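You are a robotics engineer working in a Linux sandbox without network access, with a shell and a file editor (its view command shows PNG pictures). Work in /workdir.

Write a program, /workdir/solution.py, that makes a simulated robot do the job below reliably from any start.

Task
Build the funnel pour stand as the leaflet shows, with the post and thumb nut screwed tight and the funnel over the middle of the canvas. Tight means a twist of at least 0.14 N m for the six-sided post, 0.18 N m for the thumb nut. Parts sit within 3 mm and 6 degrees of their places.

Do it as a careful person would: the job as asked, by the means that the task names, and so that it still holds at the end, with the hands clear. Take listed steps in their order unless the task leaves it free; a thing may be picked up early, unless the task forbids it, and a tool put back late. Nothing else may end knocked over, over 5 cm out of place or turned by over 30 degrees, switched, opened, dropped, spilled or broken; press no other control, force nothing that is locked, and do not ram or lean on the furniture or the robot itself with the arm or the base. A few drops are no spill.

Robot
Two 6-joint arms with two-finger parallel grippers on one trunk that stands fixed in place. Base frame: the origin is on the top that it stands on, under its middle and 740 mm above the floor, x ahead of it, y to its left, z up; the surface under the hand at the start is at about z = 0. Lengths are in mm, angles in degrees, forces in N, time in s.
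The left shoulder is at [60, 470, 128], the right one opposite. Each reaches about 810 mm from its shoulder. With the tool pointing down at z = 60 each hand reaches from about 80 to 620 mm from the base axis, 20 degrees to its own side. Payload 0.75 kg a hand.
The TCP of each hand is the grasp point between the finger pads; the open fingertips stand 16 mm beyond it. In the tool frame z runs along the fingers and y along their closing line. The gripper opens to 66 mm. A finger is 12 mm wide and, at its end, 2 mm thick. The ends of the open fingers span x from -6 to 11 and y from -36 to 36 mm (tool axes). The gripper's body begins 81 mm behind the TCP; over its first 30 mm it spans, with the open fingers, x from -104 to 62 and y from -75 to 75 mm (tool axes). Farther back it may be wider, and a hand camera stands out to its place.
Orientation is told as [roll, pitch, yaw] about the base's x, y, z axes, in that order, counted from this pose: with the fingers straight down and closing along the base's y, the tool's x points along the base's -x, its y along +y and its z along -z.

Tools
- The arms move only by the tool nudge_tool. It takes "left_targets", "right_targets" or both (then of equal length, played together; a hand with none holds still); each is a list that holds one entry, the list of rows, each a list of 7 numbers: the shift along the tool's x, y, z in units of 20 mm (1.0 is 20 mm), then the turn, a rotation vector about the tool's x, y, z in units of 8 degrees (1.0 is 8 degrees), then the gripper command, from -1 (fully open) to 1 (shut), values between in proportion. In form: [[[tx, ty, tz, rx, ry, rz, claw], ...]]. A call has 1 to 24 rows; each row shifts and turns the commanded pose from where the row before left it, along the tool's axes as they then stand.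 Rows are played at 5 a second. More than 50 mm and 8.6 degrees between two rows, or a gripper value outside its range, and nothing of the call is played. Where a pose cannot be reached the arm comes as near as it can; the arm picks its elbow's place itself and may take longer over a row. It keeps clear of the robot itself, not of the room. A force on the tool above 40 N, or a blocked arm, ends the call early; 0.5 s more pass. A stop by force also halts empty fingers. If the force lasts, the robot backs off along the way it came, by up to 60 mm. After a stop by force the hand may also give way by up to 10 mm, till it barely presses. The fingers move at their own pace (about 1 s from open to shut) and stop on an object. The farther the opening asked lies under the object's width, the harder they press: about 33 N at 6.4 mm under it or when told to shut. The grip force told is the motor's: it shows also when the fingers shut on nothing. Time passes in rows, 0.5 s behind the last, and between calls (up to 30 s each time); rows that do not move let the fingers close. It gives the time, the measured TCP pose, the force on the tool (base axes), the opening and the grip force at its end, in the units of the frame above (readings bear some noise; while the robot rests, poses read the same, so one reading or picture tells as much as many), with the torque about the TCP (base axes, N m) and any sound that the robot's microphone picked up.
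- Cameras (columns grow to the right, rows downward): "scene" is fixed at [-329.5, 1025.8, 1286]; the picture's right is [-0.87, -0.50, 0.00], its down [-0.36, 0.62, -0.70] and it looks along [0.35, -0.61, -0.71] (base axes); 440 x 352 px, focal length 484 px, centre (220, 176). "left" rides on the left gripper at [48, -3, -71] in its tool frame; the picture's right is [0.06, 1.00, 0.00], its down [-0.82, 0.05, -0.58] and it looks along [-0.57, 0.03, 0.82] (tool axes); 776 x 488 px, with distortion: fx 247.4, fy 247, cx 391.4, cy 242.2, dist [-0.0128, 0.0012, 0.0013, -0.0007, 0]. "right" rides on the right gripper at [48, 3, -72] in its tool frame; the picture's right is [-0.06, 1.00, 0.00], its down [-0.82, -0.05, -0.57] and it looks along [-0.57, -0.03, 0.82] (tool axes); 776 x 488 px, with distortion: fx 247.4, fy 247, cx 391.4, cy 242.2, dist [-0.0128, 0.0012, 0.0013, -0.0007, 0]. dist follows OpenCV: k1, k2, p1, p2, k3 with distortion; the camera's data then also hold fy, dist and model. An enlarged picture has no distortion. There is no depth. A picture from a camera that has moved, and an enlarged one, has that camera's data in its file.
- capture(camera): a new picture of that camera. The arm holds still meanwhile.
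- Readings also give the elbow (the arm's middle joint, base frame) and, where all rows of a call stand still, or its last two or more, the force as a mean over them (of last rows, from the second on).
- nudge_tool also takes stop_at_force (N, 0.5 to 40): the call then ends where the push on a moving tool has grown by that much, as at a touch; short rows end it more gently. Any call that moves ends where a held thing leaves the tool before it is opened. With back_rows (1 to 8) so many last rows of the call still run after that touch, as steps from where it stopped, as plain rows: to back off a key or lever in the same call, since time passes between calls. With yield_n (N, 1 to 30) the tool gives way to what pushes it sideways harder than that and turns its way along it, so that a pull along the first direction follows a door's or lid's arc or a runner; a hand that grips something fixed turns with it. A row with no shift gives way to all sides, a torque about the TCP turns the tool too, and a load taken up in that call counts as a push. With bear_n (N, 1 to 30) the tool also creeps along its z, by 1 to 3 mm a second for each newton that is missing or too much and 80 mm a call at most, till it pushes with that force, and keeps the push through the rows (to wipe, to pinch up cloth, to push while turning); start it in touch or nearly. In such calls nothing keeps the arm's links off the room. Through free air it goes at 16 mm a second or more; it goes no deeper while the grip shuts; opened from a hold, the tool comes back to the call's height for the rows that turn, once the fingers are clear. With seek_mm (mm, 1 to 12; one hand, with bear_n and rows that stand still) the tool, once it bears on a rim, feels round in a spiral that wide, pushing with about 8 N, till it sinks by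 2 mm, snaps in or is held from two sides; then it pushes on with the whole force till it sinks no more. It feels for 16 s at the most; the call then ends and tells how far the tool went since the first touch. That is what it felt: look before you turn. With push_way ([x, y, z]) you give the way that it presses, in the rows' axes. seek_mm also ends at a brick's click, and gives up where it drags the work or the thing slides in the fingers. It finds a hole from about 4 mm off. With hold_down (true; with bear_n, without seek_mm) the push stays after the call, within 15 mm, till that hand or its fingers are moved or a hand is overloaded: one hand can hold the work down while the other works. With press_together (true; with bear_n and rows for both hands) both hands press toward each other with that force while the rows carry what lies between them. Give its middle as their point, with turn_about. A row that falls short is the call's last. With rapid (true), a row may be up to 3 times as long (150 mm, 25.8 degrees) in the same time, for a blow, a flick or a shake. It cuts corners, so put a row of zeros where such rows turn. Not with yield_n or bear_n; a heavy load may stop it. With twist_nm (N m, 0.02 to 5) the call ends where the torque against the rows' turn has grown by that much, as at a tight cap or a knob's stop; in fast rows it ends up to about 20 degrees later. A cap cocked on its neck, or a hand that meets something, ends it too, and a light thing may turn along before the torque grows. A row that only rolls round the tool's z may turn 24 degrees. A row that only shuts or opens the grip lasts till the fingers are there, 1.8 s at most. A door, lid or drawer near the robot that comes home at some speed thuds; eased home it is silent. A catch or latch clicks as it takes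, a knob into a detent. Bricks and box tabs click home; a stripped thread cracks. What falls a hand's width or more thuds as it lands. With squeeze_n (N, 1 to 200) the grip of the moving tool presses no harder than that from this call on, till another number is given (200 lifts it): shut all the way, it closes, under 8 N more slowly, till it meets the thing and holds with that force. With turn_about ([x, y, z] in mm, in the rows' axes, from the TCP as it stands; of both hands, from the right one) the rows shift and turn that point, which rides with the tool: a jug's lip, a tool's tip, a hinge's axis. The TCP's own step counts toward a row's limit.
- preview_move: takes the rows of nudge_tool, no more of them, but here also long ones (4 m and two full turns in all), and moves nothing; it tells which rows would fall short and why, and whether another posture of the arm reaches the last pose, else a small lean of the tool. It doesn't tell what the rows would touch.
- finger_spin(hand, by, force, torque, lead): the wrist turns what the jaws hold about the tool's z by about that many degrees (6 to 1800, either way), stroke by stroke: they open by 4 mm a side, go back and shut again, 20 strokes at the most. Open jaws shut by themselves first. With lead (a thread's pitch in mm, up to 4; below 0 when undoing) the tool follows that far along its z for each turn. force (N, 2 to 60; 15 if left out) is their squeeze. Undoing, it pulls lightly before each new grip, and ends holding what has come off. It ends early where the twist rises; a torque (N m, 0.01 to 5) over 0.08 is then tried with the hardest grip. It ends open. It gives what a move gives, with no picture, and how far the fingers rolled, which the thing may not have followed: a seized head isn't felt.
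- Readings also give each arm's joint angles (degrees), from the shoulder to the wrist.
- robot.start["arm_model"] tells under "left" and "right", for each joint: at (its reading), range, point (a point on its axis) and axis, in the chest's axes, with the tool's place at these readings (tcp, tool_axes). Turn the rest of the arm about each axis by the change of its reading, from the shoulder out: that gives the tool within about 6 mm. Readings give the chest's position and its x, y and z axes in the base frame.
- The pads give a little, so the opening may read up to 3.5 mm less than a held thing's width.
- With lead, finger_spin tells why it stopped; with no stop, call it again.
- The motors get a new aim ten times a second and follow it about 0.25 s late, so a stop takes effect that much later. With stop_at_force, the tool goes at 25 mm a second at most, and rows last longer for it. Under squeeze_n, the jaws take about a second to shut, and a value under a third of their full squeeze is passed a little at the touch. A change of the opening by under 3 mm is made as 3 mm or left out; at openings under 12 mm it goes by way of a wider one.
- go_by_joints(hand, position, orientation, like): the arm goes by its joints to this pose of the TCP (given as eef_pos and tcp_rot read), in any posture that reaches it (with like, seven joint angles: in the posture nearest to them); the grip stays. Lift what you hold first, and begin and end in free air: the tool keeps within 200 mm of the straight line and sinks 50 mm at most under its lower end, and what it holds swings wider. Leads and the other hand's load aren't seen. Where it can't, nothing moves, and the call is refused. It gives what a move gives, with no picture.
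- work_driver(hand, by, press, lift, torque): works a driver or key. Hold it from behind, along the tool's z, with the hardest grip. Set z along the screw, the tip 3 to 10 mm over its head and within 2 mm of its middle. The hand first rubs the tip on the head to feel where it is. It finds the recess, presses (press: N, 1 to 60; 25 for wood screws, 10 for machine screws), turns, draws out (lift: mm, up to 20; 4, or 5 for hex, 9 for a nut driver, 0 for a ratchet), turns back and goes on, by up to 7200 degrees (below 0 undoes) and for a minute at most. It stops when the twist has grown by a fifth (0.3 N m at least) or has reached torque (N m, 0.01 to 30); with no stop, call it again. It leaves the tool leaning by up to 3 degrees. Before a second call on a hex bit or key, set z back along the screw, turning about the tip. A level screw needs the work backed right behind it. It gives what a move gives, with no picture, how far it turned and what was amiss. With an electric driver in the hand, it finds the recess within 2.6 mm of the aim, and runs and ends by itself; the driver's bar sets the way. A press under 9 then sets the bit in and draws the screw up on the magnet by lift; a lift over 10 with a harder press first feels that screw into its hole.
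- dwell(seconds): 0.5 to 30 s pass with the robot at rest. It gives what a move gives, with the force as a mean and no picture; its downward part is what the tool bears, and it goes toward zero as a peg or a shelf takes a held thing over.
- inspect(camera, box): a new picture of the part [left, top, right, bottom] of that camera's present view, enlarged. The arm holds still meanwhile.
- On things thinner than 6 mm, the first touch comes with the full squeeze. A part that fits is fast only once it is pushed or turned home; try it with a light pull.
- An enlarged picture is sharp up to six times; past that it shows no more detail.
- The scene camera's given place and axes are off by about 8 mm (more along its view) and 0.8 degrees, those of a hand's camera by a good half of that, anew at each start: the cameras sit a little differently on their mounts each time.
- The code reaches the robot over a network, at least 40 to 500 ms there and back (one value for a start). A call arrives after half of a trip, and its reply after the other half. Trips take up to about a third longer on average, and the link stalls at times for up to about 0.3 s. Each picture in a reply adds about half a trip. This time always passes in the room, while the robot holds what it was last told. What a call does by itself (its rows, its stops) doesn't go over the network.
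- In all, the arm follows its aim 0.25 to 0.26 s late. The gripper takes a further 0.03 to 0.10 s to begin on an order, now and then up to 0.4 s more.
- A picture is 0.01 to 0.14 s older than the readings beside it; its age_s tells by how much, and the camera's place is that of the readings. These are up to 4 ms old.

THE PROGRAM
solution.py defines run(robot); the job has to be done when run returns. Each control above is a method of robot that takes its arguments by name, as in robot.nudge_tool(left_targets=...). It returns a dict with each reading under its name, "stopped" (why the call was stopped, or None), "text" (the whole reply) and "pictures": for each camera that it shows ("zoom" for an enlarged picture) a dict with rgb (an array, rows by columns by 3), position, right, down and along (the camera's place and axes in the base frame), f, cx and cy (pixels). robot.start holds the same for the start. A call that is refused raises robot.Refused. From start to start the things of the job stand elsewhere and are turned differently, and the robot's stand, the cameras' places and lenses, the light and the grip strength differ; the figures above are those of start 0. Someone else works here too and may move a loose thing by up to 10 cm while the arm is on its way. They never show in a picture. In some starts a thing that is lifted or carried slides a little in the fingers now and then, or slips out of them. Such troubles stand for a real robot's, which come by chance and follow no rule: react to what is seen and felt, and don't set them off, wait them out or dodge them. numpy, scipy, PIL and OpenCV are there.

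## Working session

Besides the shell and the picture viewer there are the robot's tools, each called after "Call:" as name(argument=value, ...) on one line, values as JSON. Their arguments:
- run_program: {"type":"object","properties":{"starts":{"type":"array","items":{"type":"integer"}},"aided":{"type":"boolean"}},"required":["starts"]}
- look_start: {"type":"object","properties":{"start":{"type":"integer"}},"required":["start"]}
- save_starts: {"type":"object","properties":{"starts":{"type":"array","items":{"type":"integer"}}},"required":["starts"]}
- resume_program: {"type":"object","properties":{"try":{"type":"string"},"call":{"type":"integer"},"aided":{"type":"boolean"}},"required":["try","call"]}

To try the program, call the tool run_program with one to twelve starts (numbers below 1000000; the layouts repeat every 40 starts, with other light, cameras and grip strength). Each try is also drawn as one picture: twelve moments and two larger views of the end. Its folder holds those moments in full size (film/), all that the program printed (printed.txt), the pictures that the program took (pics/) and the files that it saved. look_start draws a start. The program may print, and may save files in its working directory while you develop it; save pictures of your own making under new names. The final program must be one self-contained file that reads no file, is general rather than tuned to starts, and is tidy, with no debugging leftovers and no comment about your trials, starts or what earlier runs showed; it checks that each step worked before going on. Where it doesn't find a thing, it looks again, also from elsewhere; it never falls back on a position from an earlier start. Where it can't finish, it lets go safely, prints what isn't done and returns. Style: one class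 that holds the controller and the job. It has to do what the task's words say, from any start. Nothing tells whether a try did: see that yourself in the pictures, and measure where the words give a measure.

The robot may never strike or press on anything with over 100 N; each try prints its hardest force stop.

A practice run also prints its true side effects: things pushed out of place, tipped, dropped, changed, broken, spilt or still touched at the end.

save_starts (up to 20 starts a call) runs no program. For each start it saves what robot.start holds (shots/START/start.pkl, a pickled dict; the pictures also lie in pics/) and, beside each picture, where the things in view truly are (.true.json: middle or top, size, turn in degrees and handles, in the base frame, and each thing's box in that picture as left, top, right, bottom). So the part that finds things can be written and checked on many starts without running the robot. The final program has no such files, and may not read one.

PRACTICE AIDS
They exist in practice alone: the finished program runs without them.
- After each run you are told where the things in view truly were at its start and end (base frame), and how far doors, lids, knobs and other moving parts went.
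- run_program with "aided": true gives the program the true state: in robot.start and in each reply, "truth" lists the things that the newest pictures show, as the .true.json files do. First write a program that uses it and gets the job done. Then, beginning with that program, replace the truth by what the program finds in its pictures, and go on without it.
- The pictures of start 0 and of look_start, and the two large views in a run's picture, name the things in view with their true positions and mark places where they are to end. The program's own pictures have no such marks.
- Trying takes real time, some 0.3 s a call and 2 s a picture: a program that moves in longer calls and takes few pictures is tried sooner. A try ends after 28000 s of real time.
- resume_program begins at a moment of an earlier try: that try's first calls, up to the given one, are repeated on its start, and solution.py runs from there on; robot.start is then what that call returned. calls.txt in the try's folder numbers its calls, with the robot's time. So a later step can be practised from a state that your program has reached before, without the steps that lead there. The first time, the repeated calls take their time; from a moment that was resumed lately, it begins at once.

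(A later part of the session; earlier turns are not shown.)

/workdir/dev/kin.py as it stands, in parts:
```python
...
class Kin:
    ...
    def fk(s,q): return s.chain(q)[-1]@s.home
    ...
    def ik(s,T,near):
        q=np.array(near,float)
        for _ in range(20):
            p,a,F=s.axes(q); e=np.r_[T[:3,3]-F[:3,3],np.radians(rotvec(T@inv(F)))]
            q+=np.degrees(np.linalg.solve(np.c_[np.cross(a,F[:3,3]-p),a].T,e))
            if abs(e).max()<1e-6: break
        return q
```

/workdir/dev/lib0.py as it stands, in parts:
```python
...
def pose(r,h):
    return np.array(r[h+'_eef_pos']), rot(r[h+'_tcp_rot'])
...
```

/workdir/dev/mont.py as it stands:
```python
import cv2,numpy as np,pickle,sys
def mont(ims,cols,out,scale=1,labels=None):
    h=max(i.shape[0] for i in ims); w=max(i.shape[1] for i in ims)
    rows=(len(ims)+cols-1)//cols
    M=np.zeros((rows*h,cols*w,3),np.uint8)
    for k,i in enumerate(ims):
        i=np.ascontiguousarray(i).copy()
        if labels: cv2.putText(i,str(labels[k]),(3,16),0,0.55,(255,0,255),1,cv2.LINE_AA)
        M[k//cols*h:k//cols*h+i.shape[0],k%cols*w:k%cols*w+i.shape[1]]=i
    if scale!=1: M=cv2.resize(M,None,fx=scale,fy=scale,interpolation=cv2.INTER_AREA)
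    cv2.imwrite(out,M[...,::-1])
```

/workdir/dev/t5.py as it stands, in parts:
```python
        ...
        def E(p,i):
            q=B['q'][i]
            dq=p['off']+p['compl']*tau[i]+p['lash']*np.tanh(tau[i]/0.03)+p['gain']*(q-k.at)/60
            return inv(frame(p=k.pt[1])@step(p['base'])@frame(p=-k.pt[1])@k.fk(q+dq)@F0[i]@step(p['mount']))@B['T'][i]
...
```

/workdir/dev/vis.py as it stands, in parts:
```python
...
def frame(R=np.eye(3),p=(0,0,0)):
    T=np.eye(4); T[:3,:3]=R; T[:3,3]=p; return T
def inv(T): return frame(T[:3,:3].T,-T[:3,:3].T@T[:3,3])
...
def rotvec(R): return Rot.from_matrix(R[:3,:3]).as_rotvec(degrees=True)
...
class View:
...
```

View /workdir/pics/a.png

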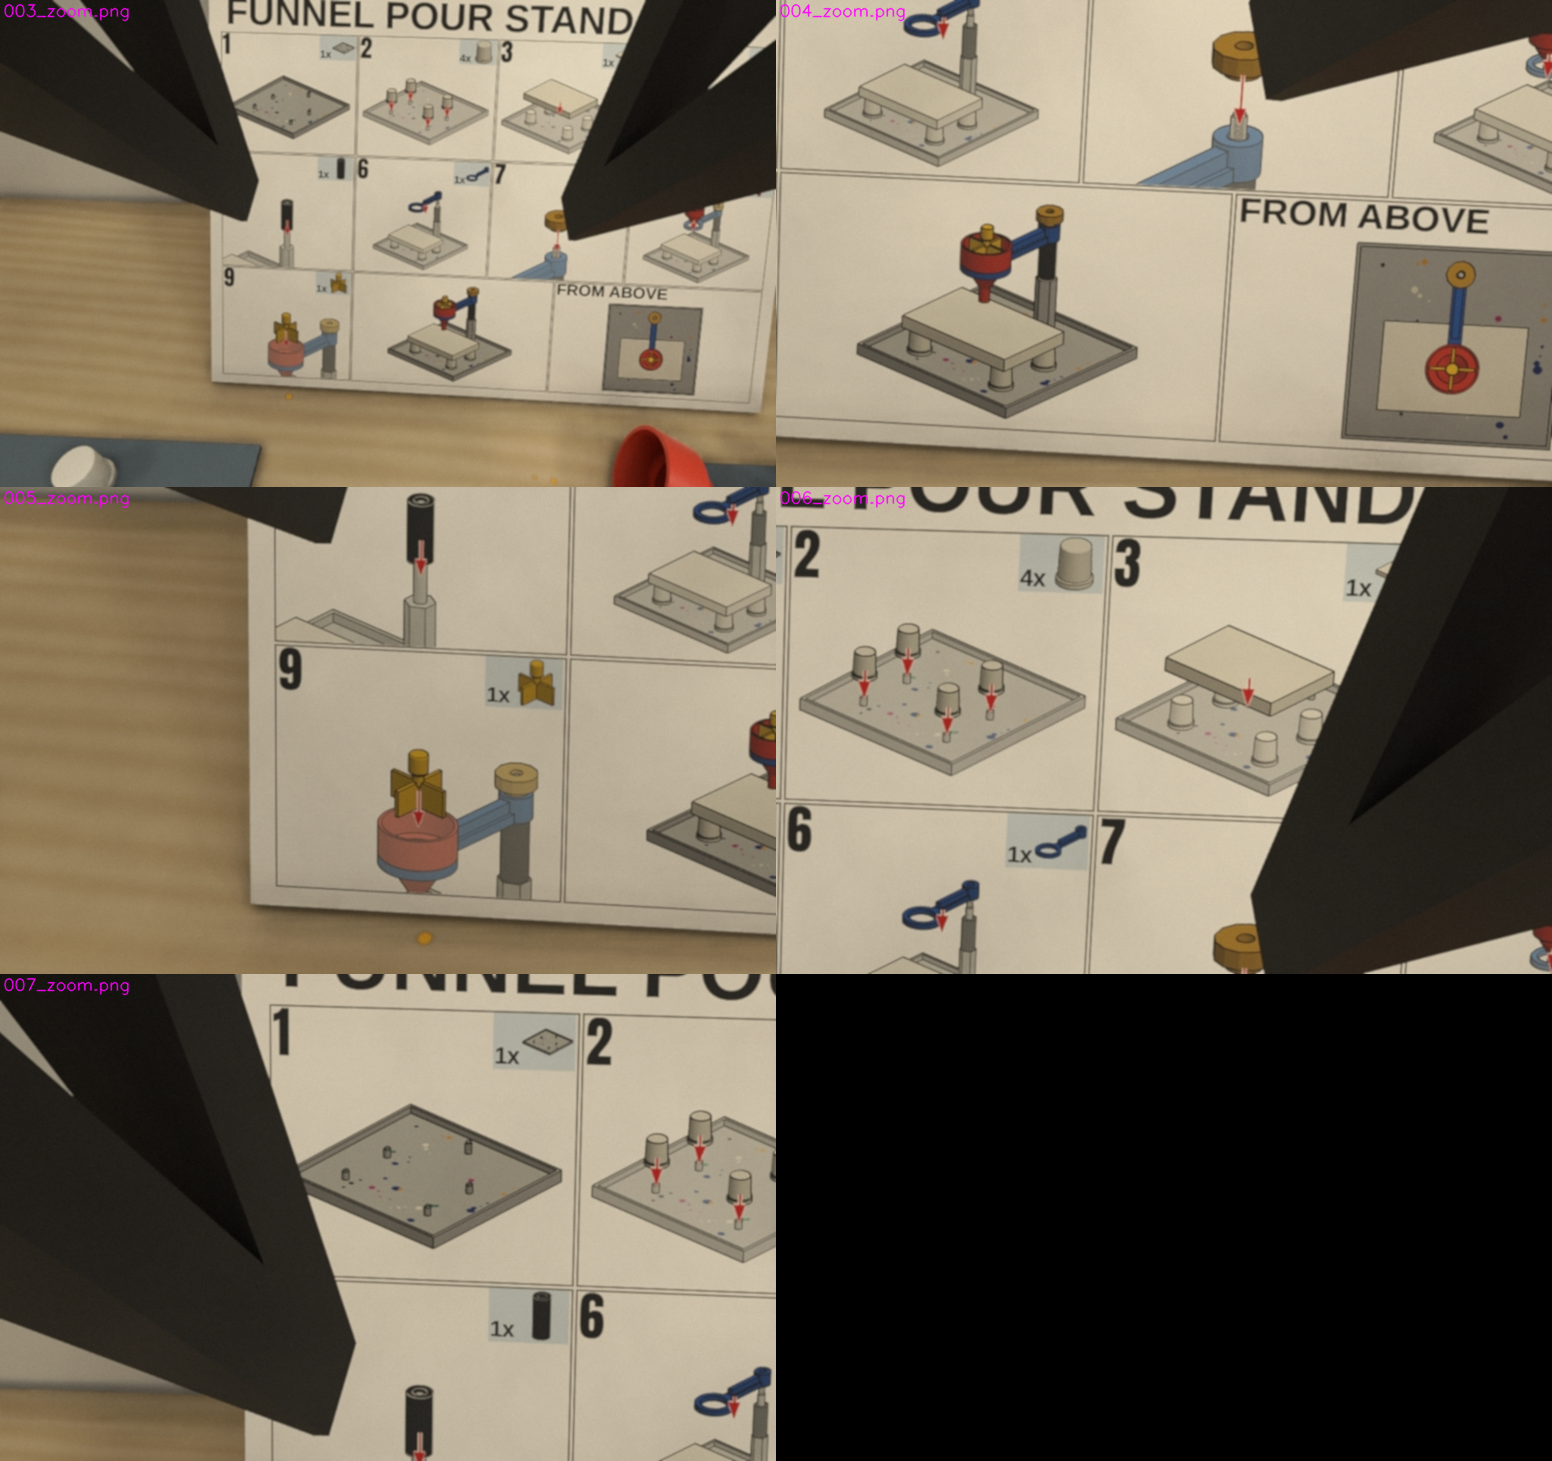

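```bash
cd /workdir/dev; python3 -c "
from mont import *
import glob
fs=sorted(glob.glob('../runs/006_start1/pics/*zoom.png'))
ims=[cv2.imread(f)[...,::-1] for f in fs]+[cv2.imread('../runs/006_start1/pics/000_right.png')[...,::-1]]
ims=[(255*(i/255.)**0.5).astype(np.uint8) for i in ims]
mont(ims[:9],3,'../pics/a.png',0.85,[f[-12:] for f in fs]+['0'])
D=pickle.load(open('../runs/006_start1/log.pkl','rb'))
for l in D['log']: print(l['cam'],l['tag'],l['box'],l['r']['left_eef_pos'],l['r']['left_tcp_rot'],l['r']['left_finger_gap'],l['r']['right_eef_pos'],l['r']['right_tcp_rot'],l['r']['right_finger_gap'])
print(D['start'].keys()); print(D['start']['arm_model']['right']); print(D['log'][0]['r']); print({k:v for k,v in D['log'][0]['pic'].items() if k!='rgb'})
"
```

```text
right grip_full None [300.9, 149.8, 217.0] [0.2, -0.2, 89.9] 66.0 [300.4, -169.8, 298.1] [0.4, -49.6, 89.9] 66.0
right grip [np.float64(221.55737195537617), np.float64(147.84928787336563), np.float64(574.2846446826488), np.float64(369.66746969154747)] [300.9, 149.8, 217.0] [0.2, -0.2, 89.9] 66.0 [300.4, -169.8, 298.1] [0.4, -49.6, 89.9] 66.0
right grip_full None [301.0, 150.2, 217.2] [0.1, -0.3, 89.9] 23.5 [300.1, -169.8, 298.0] [0.4, -49.7, 89.8] 66.0
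right grip [np.float64(221.58987890800873), np.float64(147.90744723419724), np.float64(574.3171516352814), np.float64(369.7256290523791)] [301.0, 150.2, 217.2] [0.1, -0.3, 89.9] 23.5 [300.1, -169.8, 298.0] [0.4, -49.7, 89.8] 66.0
right grip_full None [300.7, 150.0, 217.5] [0.1, -0.1, 89.9] 0.0 [300.0, -170.0, 297.9] [0.4, -49.7, 89.8] 66.0
right grip [np.float64(221.59619063071673), np.float64(147.9037215753407), np.float64(574.3234633579895), np.float64(369.72190339352255)] [300.7, 150.0, 217.5] [0.1, -0.1, 89.9] 0.0 [300.0, -170.0, 297.9] [0.4, -49.7, 89.8] 66.0
left  None [300.7, 150.0, 217.5] [0.1, -0.1, 89.9] 0.0 [300.0, -170.0, 297.9] [0.4, -49.7, 89.8] 66.0
right grip_full None [300.4, 150.0, 217.7] [0.0, 0.0, 0.5] 66.0 [299.7, -170.2, 298.0] [0.4, -49.7, 89.7] 66.0
right grip [np.float64(221.82472581782721), np.float64(147.86418325934207), np.float64(574.5519985450999), np.float64(369.68236507752385)] [300.4, 150.0, 217.7] [0.0, 0.0, 0.5] 66.0 [299.7, -170.2, 298.0] [0.4, -49.7, 89.7] 66.0
left riser_full None [200.4, 136.0, 92.8] [-0.3, -0.6, 0.0] 66.0 [298.5, -250.6, 250.7] [0.2, 0.0, 0.4] 66.0
left riser [np.float64(289.7373972608681), np.float64(178.22794233315224), np.float64(483.7373972608681), np.float64(300.2279423331522)] [200.4, 136.0, 92.8] [-0.3, -0.6, 0.0] 66.0 [298.5, -250.6, 250.7] [0.2, 0.0, 0.4] 66.0
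left riser_full None [259.9, 198.9, 118.0] [0.1, 0.0, -90.1] 66.0 [298.9, -250.4, 251.2] [0.2, -0.1, 0.4] 66.0
left riser [np.float64(288.5337035561124), np.float64(168.21059405760778), np.float64(482.5337035561124), np.float64(290.21059405760775)] [259.9, 198.9, 118.0] [0.1, 0.0, -90.1] 66.0 [298.9, -250.4, 251.2] [0.2, -0.1, 0.4] 66.0
left riser_full None [258.9, 49.2, 52.5] [-0.3, 0.1, 90.2] 66.0 [299.2, -250.3, 251.6] [0.2, -0.1, 0.3] 66.0
left riser [np.float64(287.73593866398556), np.float64(248.0243526093259), np.float64(481.73593866398556), np.float64(370.0243526093259)] [258.9, 49.2, 52.5] [-0.3, 0.1, 90.2] 66.0 [299.2, -250.3, 251.6] [0.2, -0.1, 0.3] 66.0
left riser_full None [152.4, 133.6, 43.8] [-0.7, -0.9, 0.2] 66.0 [299.4, -250.3, 251.7] [0.2, -0.1, 0.3] 66.0
left riser [np.float64(287.47146722101655), np.float64(274.1266197588934), np.float64(481.47146722101655), np.float64(396.1266197588934)] [152.4, 133.6, 43.8] [-0.7, -0.9, 0.2] 66.0 [299.4, -250.3, 251.7] [0.2, -0.1, 0.3] 66.0
dict_keys(['stopped', 'text', 't', 'left_eef_pos', 'left_tcp_rot', 'left_contact_force', 'left_wrist_torque', 'left_finger_gap', 'left_grasp_force', 'left_joint angles', 'left_elbow', 'right_eef_pos', 'right_tcp_rot', 'right_contact_force', 'right_wrist_torque', 'right_finger_gap', 'right_grasp_force', 'right_joint angles', 'right_elbow', 'chest position', 'chest axes', 'pictures', 'arm_model'])
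{'at': [41.92, 12.0, 0.0, 77.75, -0.02, 91.18, 41.65], 'range': [[-175.0, 175.0], [-104.0, 70.0], [0.0, 0.0], [2.0, 178.0], [-175.0, 175.0], [-105.0, 126.0], [-175.0, 175.0]], 'point': [[60.0, -470.0, -48.0], [60.0, -470.0, 0.0], [60.0, -470.0, 0.0], [149.8, -389.4, 281.1], [298.6, -255.8, 281.9], [373.0, -189.0, 282.4], [371.7, -190.1, 177.6]], 'axis': [[0.0, 0.0, 1.0], [-0.6681, 0.744, 0.0], [0.0, 0.0, 0.0], [-0.6681, 0.744, 0.0], [0.744, 0.6681, 0.0042], [-0.6681, 0.744, -0.0004], [-0.0119, -0.0111, -0.9999]], 'slides': [False, False, False, False, False, False, False], 'tcp': [370.7, -191.2, 82.6], 'tool_axes': [[-0.9999, -0.0038, 0.0111], [-0.004, 0.9999, -0.0111], [-0.0111, -0.0111, -0.9999]]}
{'stopped': None, 'text': 't: 9.5\nleft_eef_pos: [300.9, 149.8, 217.0]\nleft_tcp_rot: [0.2, -0.2, 89.9]\nleft_contact_force: [4.7, -7.6, 2.0]\nleft_mean force: [5.19, -7.18, 1.89]\nleft_wrist_torque: [0.14, -0.04, 0.01]\nleft_finger_gap: 66.0\nleft_grasp_force: 0.1\nleft_joint angles: [53.1, 8.2, 0.0, 81.8, 0.0, 90.2, 142.9]\nleft_elbow: [121.0, 389.0, 416.9]\nright_eef_pos: [300.4, -169.8, 298.1]\nright_tcp_rot: [0.4, -49.6, 89.9]\nright_contact_force: [8.7, 4.9, 3.9]\nright_mean force: [9.12, 5.38, 4.85]\nright_wrist_torque: [-0.28, 0.14, 0.24]\nright_finger_gap: 66.0\nright_grasp_force: 0.0\nright_joint angles: [31.5, -14.4, 0.0, 105.5, 45.5, 66.0, -69.2]\nright_elbow: [46.0, -478.9, 433.1]\nchest position: [-0.1, 0.1, 128.2]\nchest axes: [[1.0, 0.0, 0.0], [0.0, 1.0, 0.0], [0.0, 0.0, 1.0]]', 't': 9.5, 'left_eef_pos': [300.9, 149.8, 217.0], 'left_tcp_rot': [0.2, -0.2, 89.9], 'left_contact_force': [4.7, -7.6, 2.0], 'left_mean force': [5.19, -7.18, 1.89], 'left_wrist_torque': [0.14, -0.04, 0.01], 'left_finger_gap': 66.0, 'left_grasp_force': 0.1, 'left_joint angles': [53.1, 8.2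, 0.0, 81.8, 0.0, 90.2, 142.9], 'left_elbow': [121.0, 389.0, 416.9], 'right_eef_pos': [300.4, -169.8, 298.1], 'right_tcp_rot': [0.4, -49.6, 89.9], 'right_contact_force': [8.7, 4.9, 3.9], 'right_mean force': [9.12, 5.38, 4.85], 'right_wrist_torque': [-0.28, 0.14, 0.24], 'right_finger_gap': 66.0, 'right_grasp_force': 0.0, 'right_joint angles': [31.5, -14.4, 0.0, 105.5, 45.5, 66.0, -69.2], 'right_elbow': [46.0, -478.9, 433.1], 'chest position': [-0.1, 0.1, 128.2], 'chest axes': [[1.0, 0.0, 0.0], [0.0, 1.0, 0.0], [0.0, 0.0, 1.0]]}
{'position': array([ 296.4, -255.2,  309.9]), 'right': array([-0.9981,  0.0364,  0.0505]), 'down': array([0.0536, 0.0906, 0.9945]), 'along': array([ 0.0316,  0.9952, -0.0924]), 'f': 247.4, 'cx': 391.4, 'cy': 242.2, 'fy': 247.0, 'dist': array([-0.0128,  0.0012,  0.0013, -0.0007,  0.    ]), 'model': 'radial', 'age_s': 0.043}
```

View /workdir/pics/a.png

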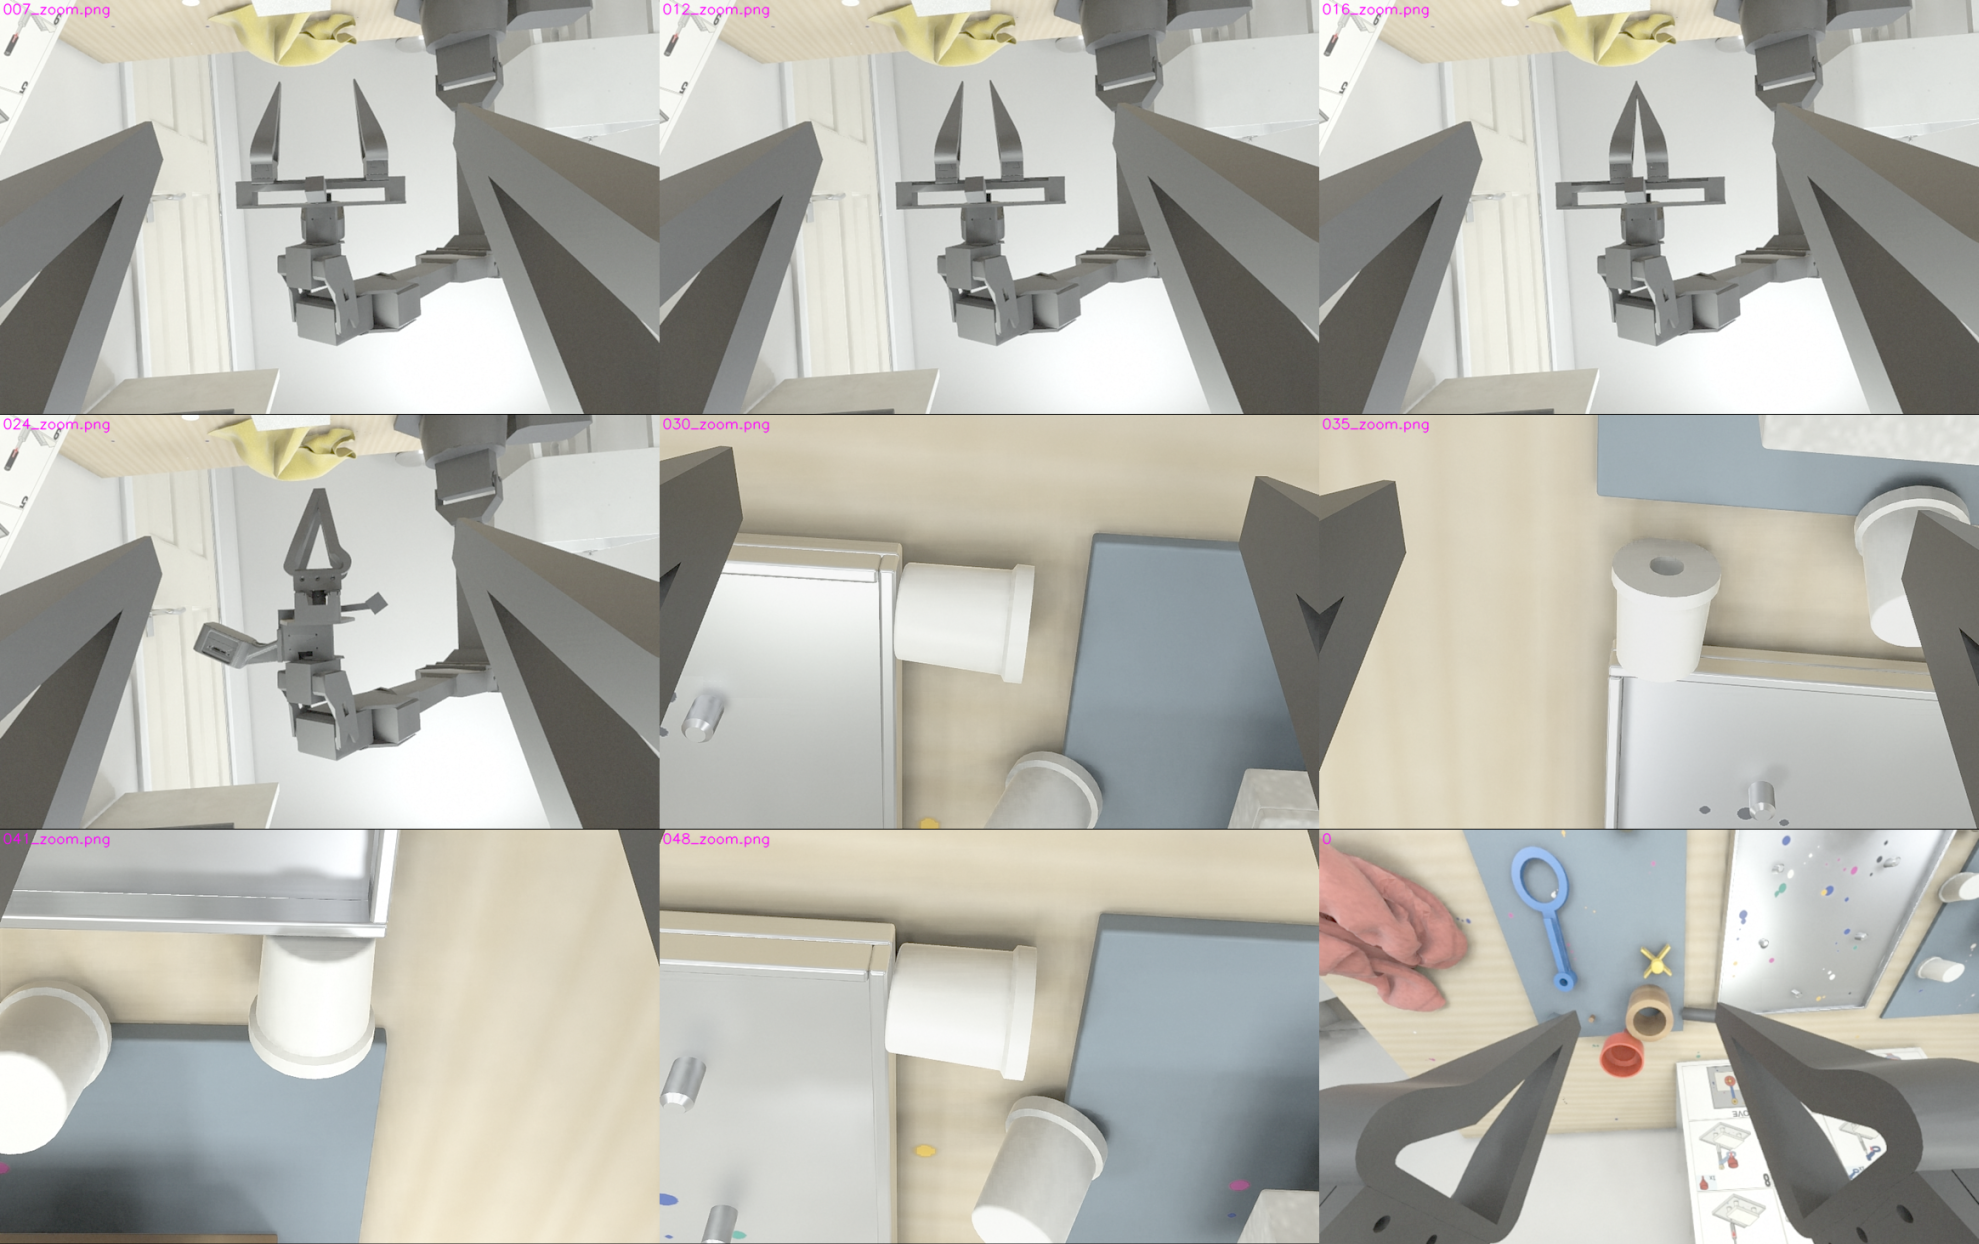

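```bash
cd /workdir/dev; cat > t7.py <<'E'
from kin import *; from lib0 import pose; import pickle
np.set_printoptions(precision=3,suppress=True,linewidth=200)
D=pickle.load(open('../runs/007_start39/log.pkl','rb')); B=pickle.load(open('007_start39.ba','rb'))
U=[0,1,3,4,5,6]
for h in ('left','right'):
    k=Kin(D['start']['arm_model'][h]); print(k.pt,k.ax,k.at)
    A=[];C=[];E=[];Q=[]
    for l in D['log']:
        if l['cam']!=h: continue
        p,R=pose(l['r'],h); T=frame(R,p); q=np.array(l['r'][h+'_joint angles'])[U]; F=k.fk(q); v=View(l['pic'])
        f=lambda X:np.r_[X[:3,3],rotvec(X)]
        A.append(f(inv(F)@T)); C.append(inv(F)@v.told); E.append(inv(T)@v.told); Q.append(k.ik(T,q)-q)
    A=np.array(A); print('fk->pose',A.mean(0),A.std(0)); print('q',np.mean(Q,0),np.std(Q,0))
    for n,X in (('fk->cam',C),('pose->cam',E)):
        print(n,f(X[0]),np.std([f(x@inv(X[0])) for x in X],0))
print([l['r']['chest position'] for l in D['log'][:10]],[l['r']['chest axes'] for l in D['log'][:4]])
E
python3 t7.py; cat t5.py
```

```text
[[ 60.  470.   80. ]
 [ 60.  470.  128. ]
 [182.1 294.4 346.7]
 [293.7 133.7 388. ]
 [349.6  53.3 408.6]
 [348.5  55.  303.9]] [[ 0.     0.    -1.   ]
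 [ 0.821  0.571  0.   ]
 [ 0.821  0.571  0.   ]
 [-0.558  0.803 -0.206]
 [ 0.821  0.571  0.   ]
 [ 0.011 -0.015  1.   ]] [ 55.2   33.14  44.95   0.   102.98  54.83]
fk->pose [-0.109  0.042  0.024 -0.004 -0.    -0.016] [0.219 0.24  0.321 0.053 0.053 0.047]
q [-0.011  0.011 -0.01   0.006  0.014  0.001] [0.035 0.041 0.052 0.046 0.053 0.049]
fk->cam [ 47.942  -2.155 -70.787 -28.132 -26.349  83.647] [0.457 0.351 0.361 0.042 0.041 0.044]
pose->cam [ 47.893  -2.038 -71.093 -28.072 -26.506  83.641] [0.386 0.275 0.198 0.035 0.029 0.028]
[[  60.  -470.    80. ]
 [  60.  -470.   128. ]
 [ 126.6 -413.6  421.2]
 [ 279.2 -284.4  414.4]
 [ 355.5 -219.8  411.1]
 [ 354.2 -220.6  306.3]] [[ 0.     0.     1.   ]
 [-0.646  0.763  0.   ]
 [-0.646  0.763  0.   ]
 [ 0.763  0.646 -0.034]
 [-0.646  0.763  0.003]
 [-0.012 -0.007 -1.   ]] [40.25  5.36 86.56  0.14 88.88 39.99]
fk->pose [ 0.01   0.003 -0.083 -0.004 -0.006 -0.005] [0.291 0.208 0.269 0.054 0.051 0.06 ]
q [ 0.007 -0.018  0.015 -0.011 -0.011  0.008] [0.036 0.073 0.121 0.047 0.07  0.047]
fk->cam [ 48.57    1.664 -73.229 -26.974 -28.473  90.138] [0.502 0.507 0.299 0.054 0.044 0.05 ]
pose->cam [ 48.428   1.594 -72.919 -26.916 -28.585  90.14 ] [0.472 0.511 0.188 0.032 0.027 0.035]
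[[-0.0, 0.1, 128.0], [-0.0, 0.1, 128.0], [-0.0, 0.1, 128.0], [-0.0, 0.1, 128.0], [-0.0, 0.1, 128.0], [-0.0, 0.1, 128.0], [-0.0, 0.1, 128.0], [-0.0, 0.1, 128.0], [-0.0, 0.1, 128.0], [-0.0, 0.1, 128.0]] [[[1.0, 0.0, 0.0], [0.0, 1.0, 0.0], [0.0, 0.0, 1.0]], [[1.0, 0.0, 0.0], [0.0, 1.0, 0.0], [0.0, 0.0, 1.0]], [[1.0, 0.0, 0.0], [0.0, 1.0, 0.0], [0.0, 0.0, 1.0]], [[1.0, 0.0, 0.0], [0.0, 1.0, 0.0], [0.0, 0.0, 1.0]]]
from kin import *; import pickle,sys
from scipy.optimize import least_squares
np.set_printoptions(suppress=True,linewidth=170)
for run in ('007_start39','007_start2'):
  B=pickle.load(open(run+'.ba','rb'))
  for h in ('left','right'):
    k=Kin(B['model'][h]); idx=[i for i in range(len(B['T'])) if B['h'][i]==h and B['covs'][i] is not None and i%38>=11]
    tau={i:k.torques(B['q'][i]) for i in idx}; F0={i:inv(k.fk(B['q'][i]))@B['told'][i] for i in idx}
    groups=dict(off=[3]*6,mount=[5]*3+[.5]*3,compl=[1]*6,base=[5]*3+[1]*3,lash=[1]*6,sin=[1]*12,gain=[1]*6)
    for use in (['off','mount'],['off','mount','compl'],['off','mount','base'],['off','mount','lash'],['off','mount','gain'],['off','mount','compl','base'],['off','mount','compl','base','lash'],['off','mount','compl','base','gain']):
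        pri=np.concatenate([groups[g] for g in use])
        def split(x):
            p={g:np.zeros(len(groups[g])) for g in groups}; a=0
            for g in use: p[g]=x[a:a+len(groups[g])]; a+=len(groups[g])
            return p
        def E(p,i):
            q=B['q'][i]
            dq=p['off']+p['compl']*tau[i]+p['lash']*np.tanh(tau[i]/0.03)+p['gain']*(q-k.at)/60
            return inv(frame(p=k.pt[1])@step(p['base'])@frame(p=-k.pt[1])@k.fk(q+dq)@F0[i]@step(p['mount']))@B['T'][i]
        def res(x):
            p=split(x); r=[]
            for i in idx: e=E(p,i); r.append(B['covs'][i]@np.r_[e[:3,3],rotvec(e)])
            return np.r_[np.concatenate(r),x/pri]
        o=least_squares(res,np.zeros(len(pri)),loss='soft_l1'); p=split(o.x)
        e=np.array([np.r_[E(p,i)[:3,3],rotvec(E(p,i))] for i in idx])
        print(run[4:],h,len(idx),'cost %.1f'%(o.cost/len(idx)),'rms',np.sqrt((e**2).mean(0)).round(2),' '.join(f'{g}{p[g].round(2)}' for g in use[2:]))
```

```bash
cd /workdir; cat > solution.py <<'E'
import sys; sys.path.insert(0,'/workdir/dev')
from kin import *; from lib0 import pose,Bot; import pickle
U=[0,1,3,4,5,6]
def run(robot):
    Bot(robot).go('left',[200,330,250],[0,0,0],verbose=False)
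    h='right'; k=Kin(robot.start['arm_model'][h]); log=[]; rng=np.random.default_rng(0)
    def meas(r):
        p,R=pose(r,h); return k.ik(frame(R,p),np.array(r[h+'_joint angles'])[U])
    S=dict(aim=meas(robot.start)); S['q']=S['aim'].copy()
    def play(qs,tag,goal,**kw):
        rows=[]; T=k.fk(S['aim'])
        for q in qs:
            N=k.fk(q); d=inv(T)@N; T=N; rows.append([*map(float,d[:3,3]/20),*map(float,rotvec(d)/8),-1])
        r=robot.nudge_tool(**{h+'_targets':[rows]},**kw); S['aim']=qs[-1]; rec(r,tag,goal)
    def rec(r,tag,goal):
        S['q']=q=meas(r)
        log.append((tag,r['t'],S['aim'].copy(),q,goal,k.fk(q)[:3,3]-k.fk(goal)[:3,3],np.array(r[h+'_joint angles'])[U],r[h+'_contact_force']))
    def ramp(b,n,hold=0):
        s=(1-np.cos(np.linspace(0,np.pi,n+1)[1:]))/2
        return list(S['aim']+s[:,None]*(b-S['aim']))+[b]*hold
    d=np.array([.2,.7,.45,.25,.35,.25])
    at=lambda P:k.ik(frame(np.diag([-1.,1,-1]),P),S['aim'])
    P=np.array([260,-30,120.]); g=at(P)
    play(ramp(g,18,1),'go',g)
    for i in range(5): play([g],'zero',g)
    for i in range(3): rec(robot.dwell(seconds=1),'dwell',g)
    for i in range(16): g=at(P+[0.4*(i+1),0,0]); play([g],'stepx',g)
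    for i in range(16): g=at(P+[6.4,0,-0.6*(i+1)]); play([g],'stepz',g)
    g=at(P)
    for i in range(8):
        play([g+d*a*(-1)**j for j,a in enumerate(np.linspace(1.8,0.6,8))]+[g,g],'dith',g)
    for i in range(8):
        play([g+d*a*(-1)**j for j,a in enumerate(np.linspace(2.5,0.3,20))]+[g,g],'dith20',g)
    for i in range(6):
        play(ramp(at(P+[0,0,30]),5),'up',at(P+[0,0,30])); play(ramp(g,8,1),'down',g)
    for i in range(6):
        play(ramp(at(P+[0,0,30]),5),'up',at(P+[0,0,30])); play([at(P+[0,0,z]) for z in np.linspace(28,0,22)],'slow',g)
    for i in range(6): rec(robot.dwell(seconds=10),'dwell10',g)
    pickle.dump(log,open('log.pkl','wb'))
E
```

```text
(no output)
```

Call:
run_program(starts=[5])

```text
start 5: the program ran to its end; ended at 229 s after 88 calls; force stops 0; side effects: none; picture: runs/010_start5/film.png
truly, at the start (base frame, mm): drip pan middle [334.0, -39.0, 11.0], turned 100.0 degrees; canvas riser middle [449.0, 292.0, 21.0], turned 105.0 degrees; canvas riser middle [357.0, 139.0, 21.0], turned -81.0 degrees; canvas riser middle [421.0, 195.0, 21.0], turned -67.0 degrees; canvas riser middle [254.0, 182.0, 21.0], turned 3.0 degrees; small canvas middle [336.0, 237.0, 49.0], turned -97.0 degrees; spacer sleeve middle [441.0, -316.0, 31.0], turned -35.0 degrees; ring arm middle [336.0, -347.0, 16.0], turned -65.0 degrees; pouring funnel middle [440.0, -245.0, 49.0], turned 90.0 degrees; funnel divider middle [306.0, -216.0, 28.0], turned -34.0 degrees; six-sided post middle [455.0, -385.0, 82.0], turned 90.0 degrees; thumb nut middle [224.0, -231.0, 8.0], turned 49.0 degrees; riser board middle [376.0, 231.0, 21.0], turned -97.0 degrees; funnel board middle [365.0, -305.0, 31.0], turned -90.0 degrees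; funnel stand leaflet middle [648.0, -9.0, 133.0], turned -91.0 degrees; red painting t-shirt middle [306.0, -579.0, 35.0], its own corners (two of the hem, then the upper outer ends) [[246.0, -603.0, 1.0], [297.0, -556.0, 1.0], [412.0, -590.0, 1.0], [330.0, -618.0, 1.0]], the middle of its top edge [322.0, -600.0, 77.0], 17% lying open
truly, at the end (base frame, mm): drip pan middle [334.0, -39.0, 11.0], turned 100.0 degrees; canvas riser middle [449.0, 292.0, 21.0], turned 105.0 degrees; canvas riser middle [357.0, 139.0, 21.0], turned -81.0 degrees; canvas riser middle [421.0, 195.0, 21.0], turned -67.0 degrees; canvas riser middle [254.0, 182.0, 21.0], turned 3.0 degrees; small canvas middle [336.0, 237.0, 49.0], turned -97.0 degrees; spacer sleeve middle [441.0, -316.0, 31.0], turned -35.0 degrees; ring arm middle [336.0, -347.0, 16.0], turned -65.0 degrees; pouring funnel middle [440.0, -245.0, 49.0], turned 90.0 degrees; funnel divider middle [306.0, -216.0, 28.0], turned -34.0 degrees; six-sided post middle [455.0, -385.0, 82.0], turned 90.0 degrees; thumb nut middle [224.0, -231.0, 8.0], turned 49.0 degrees; riser board middle [376.0, 231.0, 21.0], turned -97.0 degrees; yellow towel middle [335.0, 486.0, 22.0], its own corners [[279.0, 530.0, 1.0], [241.0, 446.0, 28.0], [267.0, 419.0, 1.0], [475.0, 424.0, 3.0]], 28% lying open; funnel board middle [365.0, -305.0, 31.0], turned -90.0 degrees; funnel stand leaflet middle [648.0, -9.0, 133.0], turned -91.0 degrees
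```

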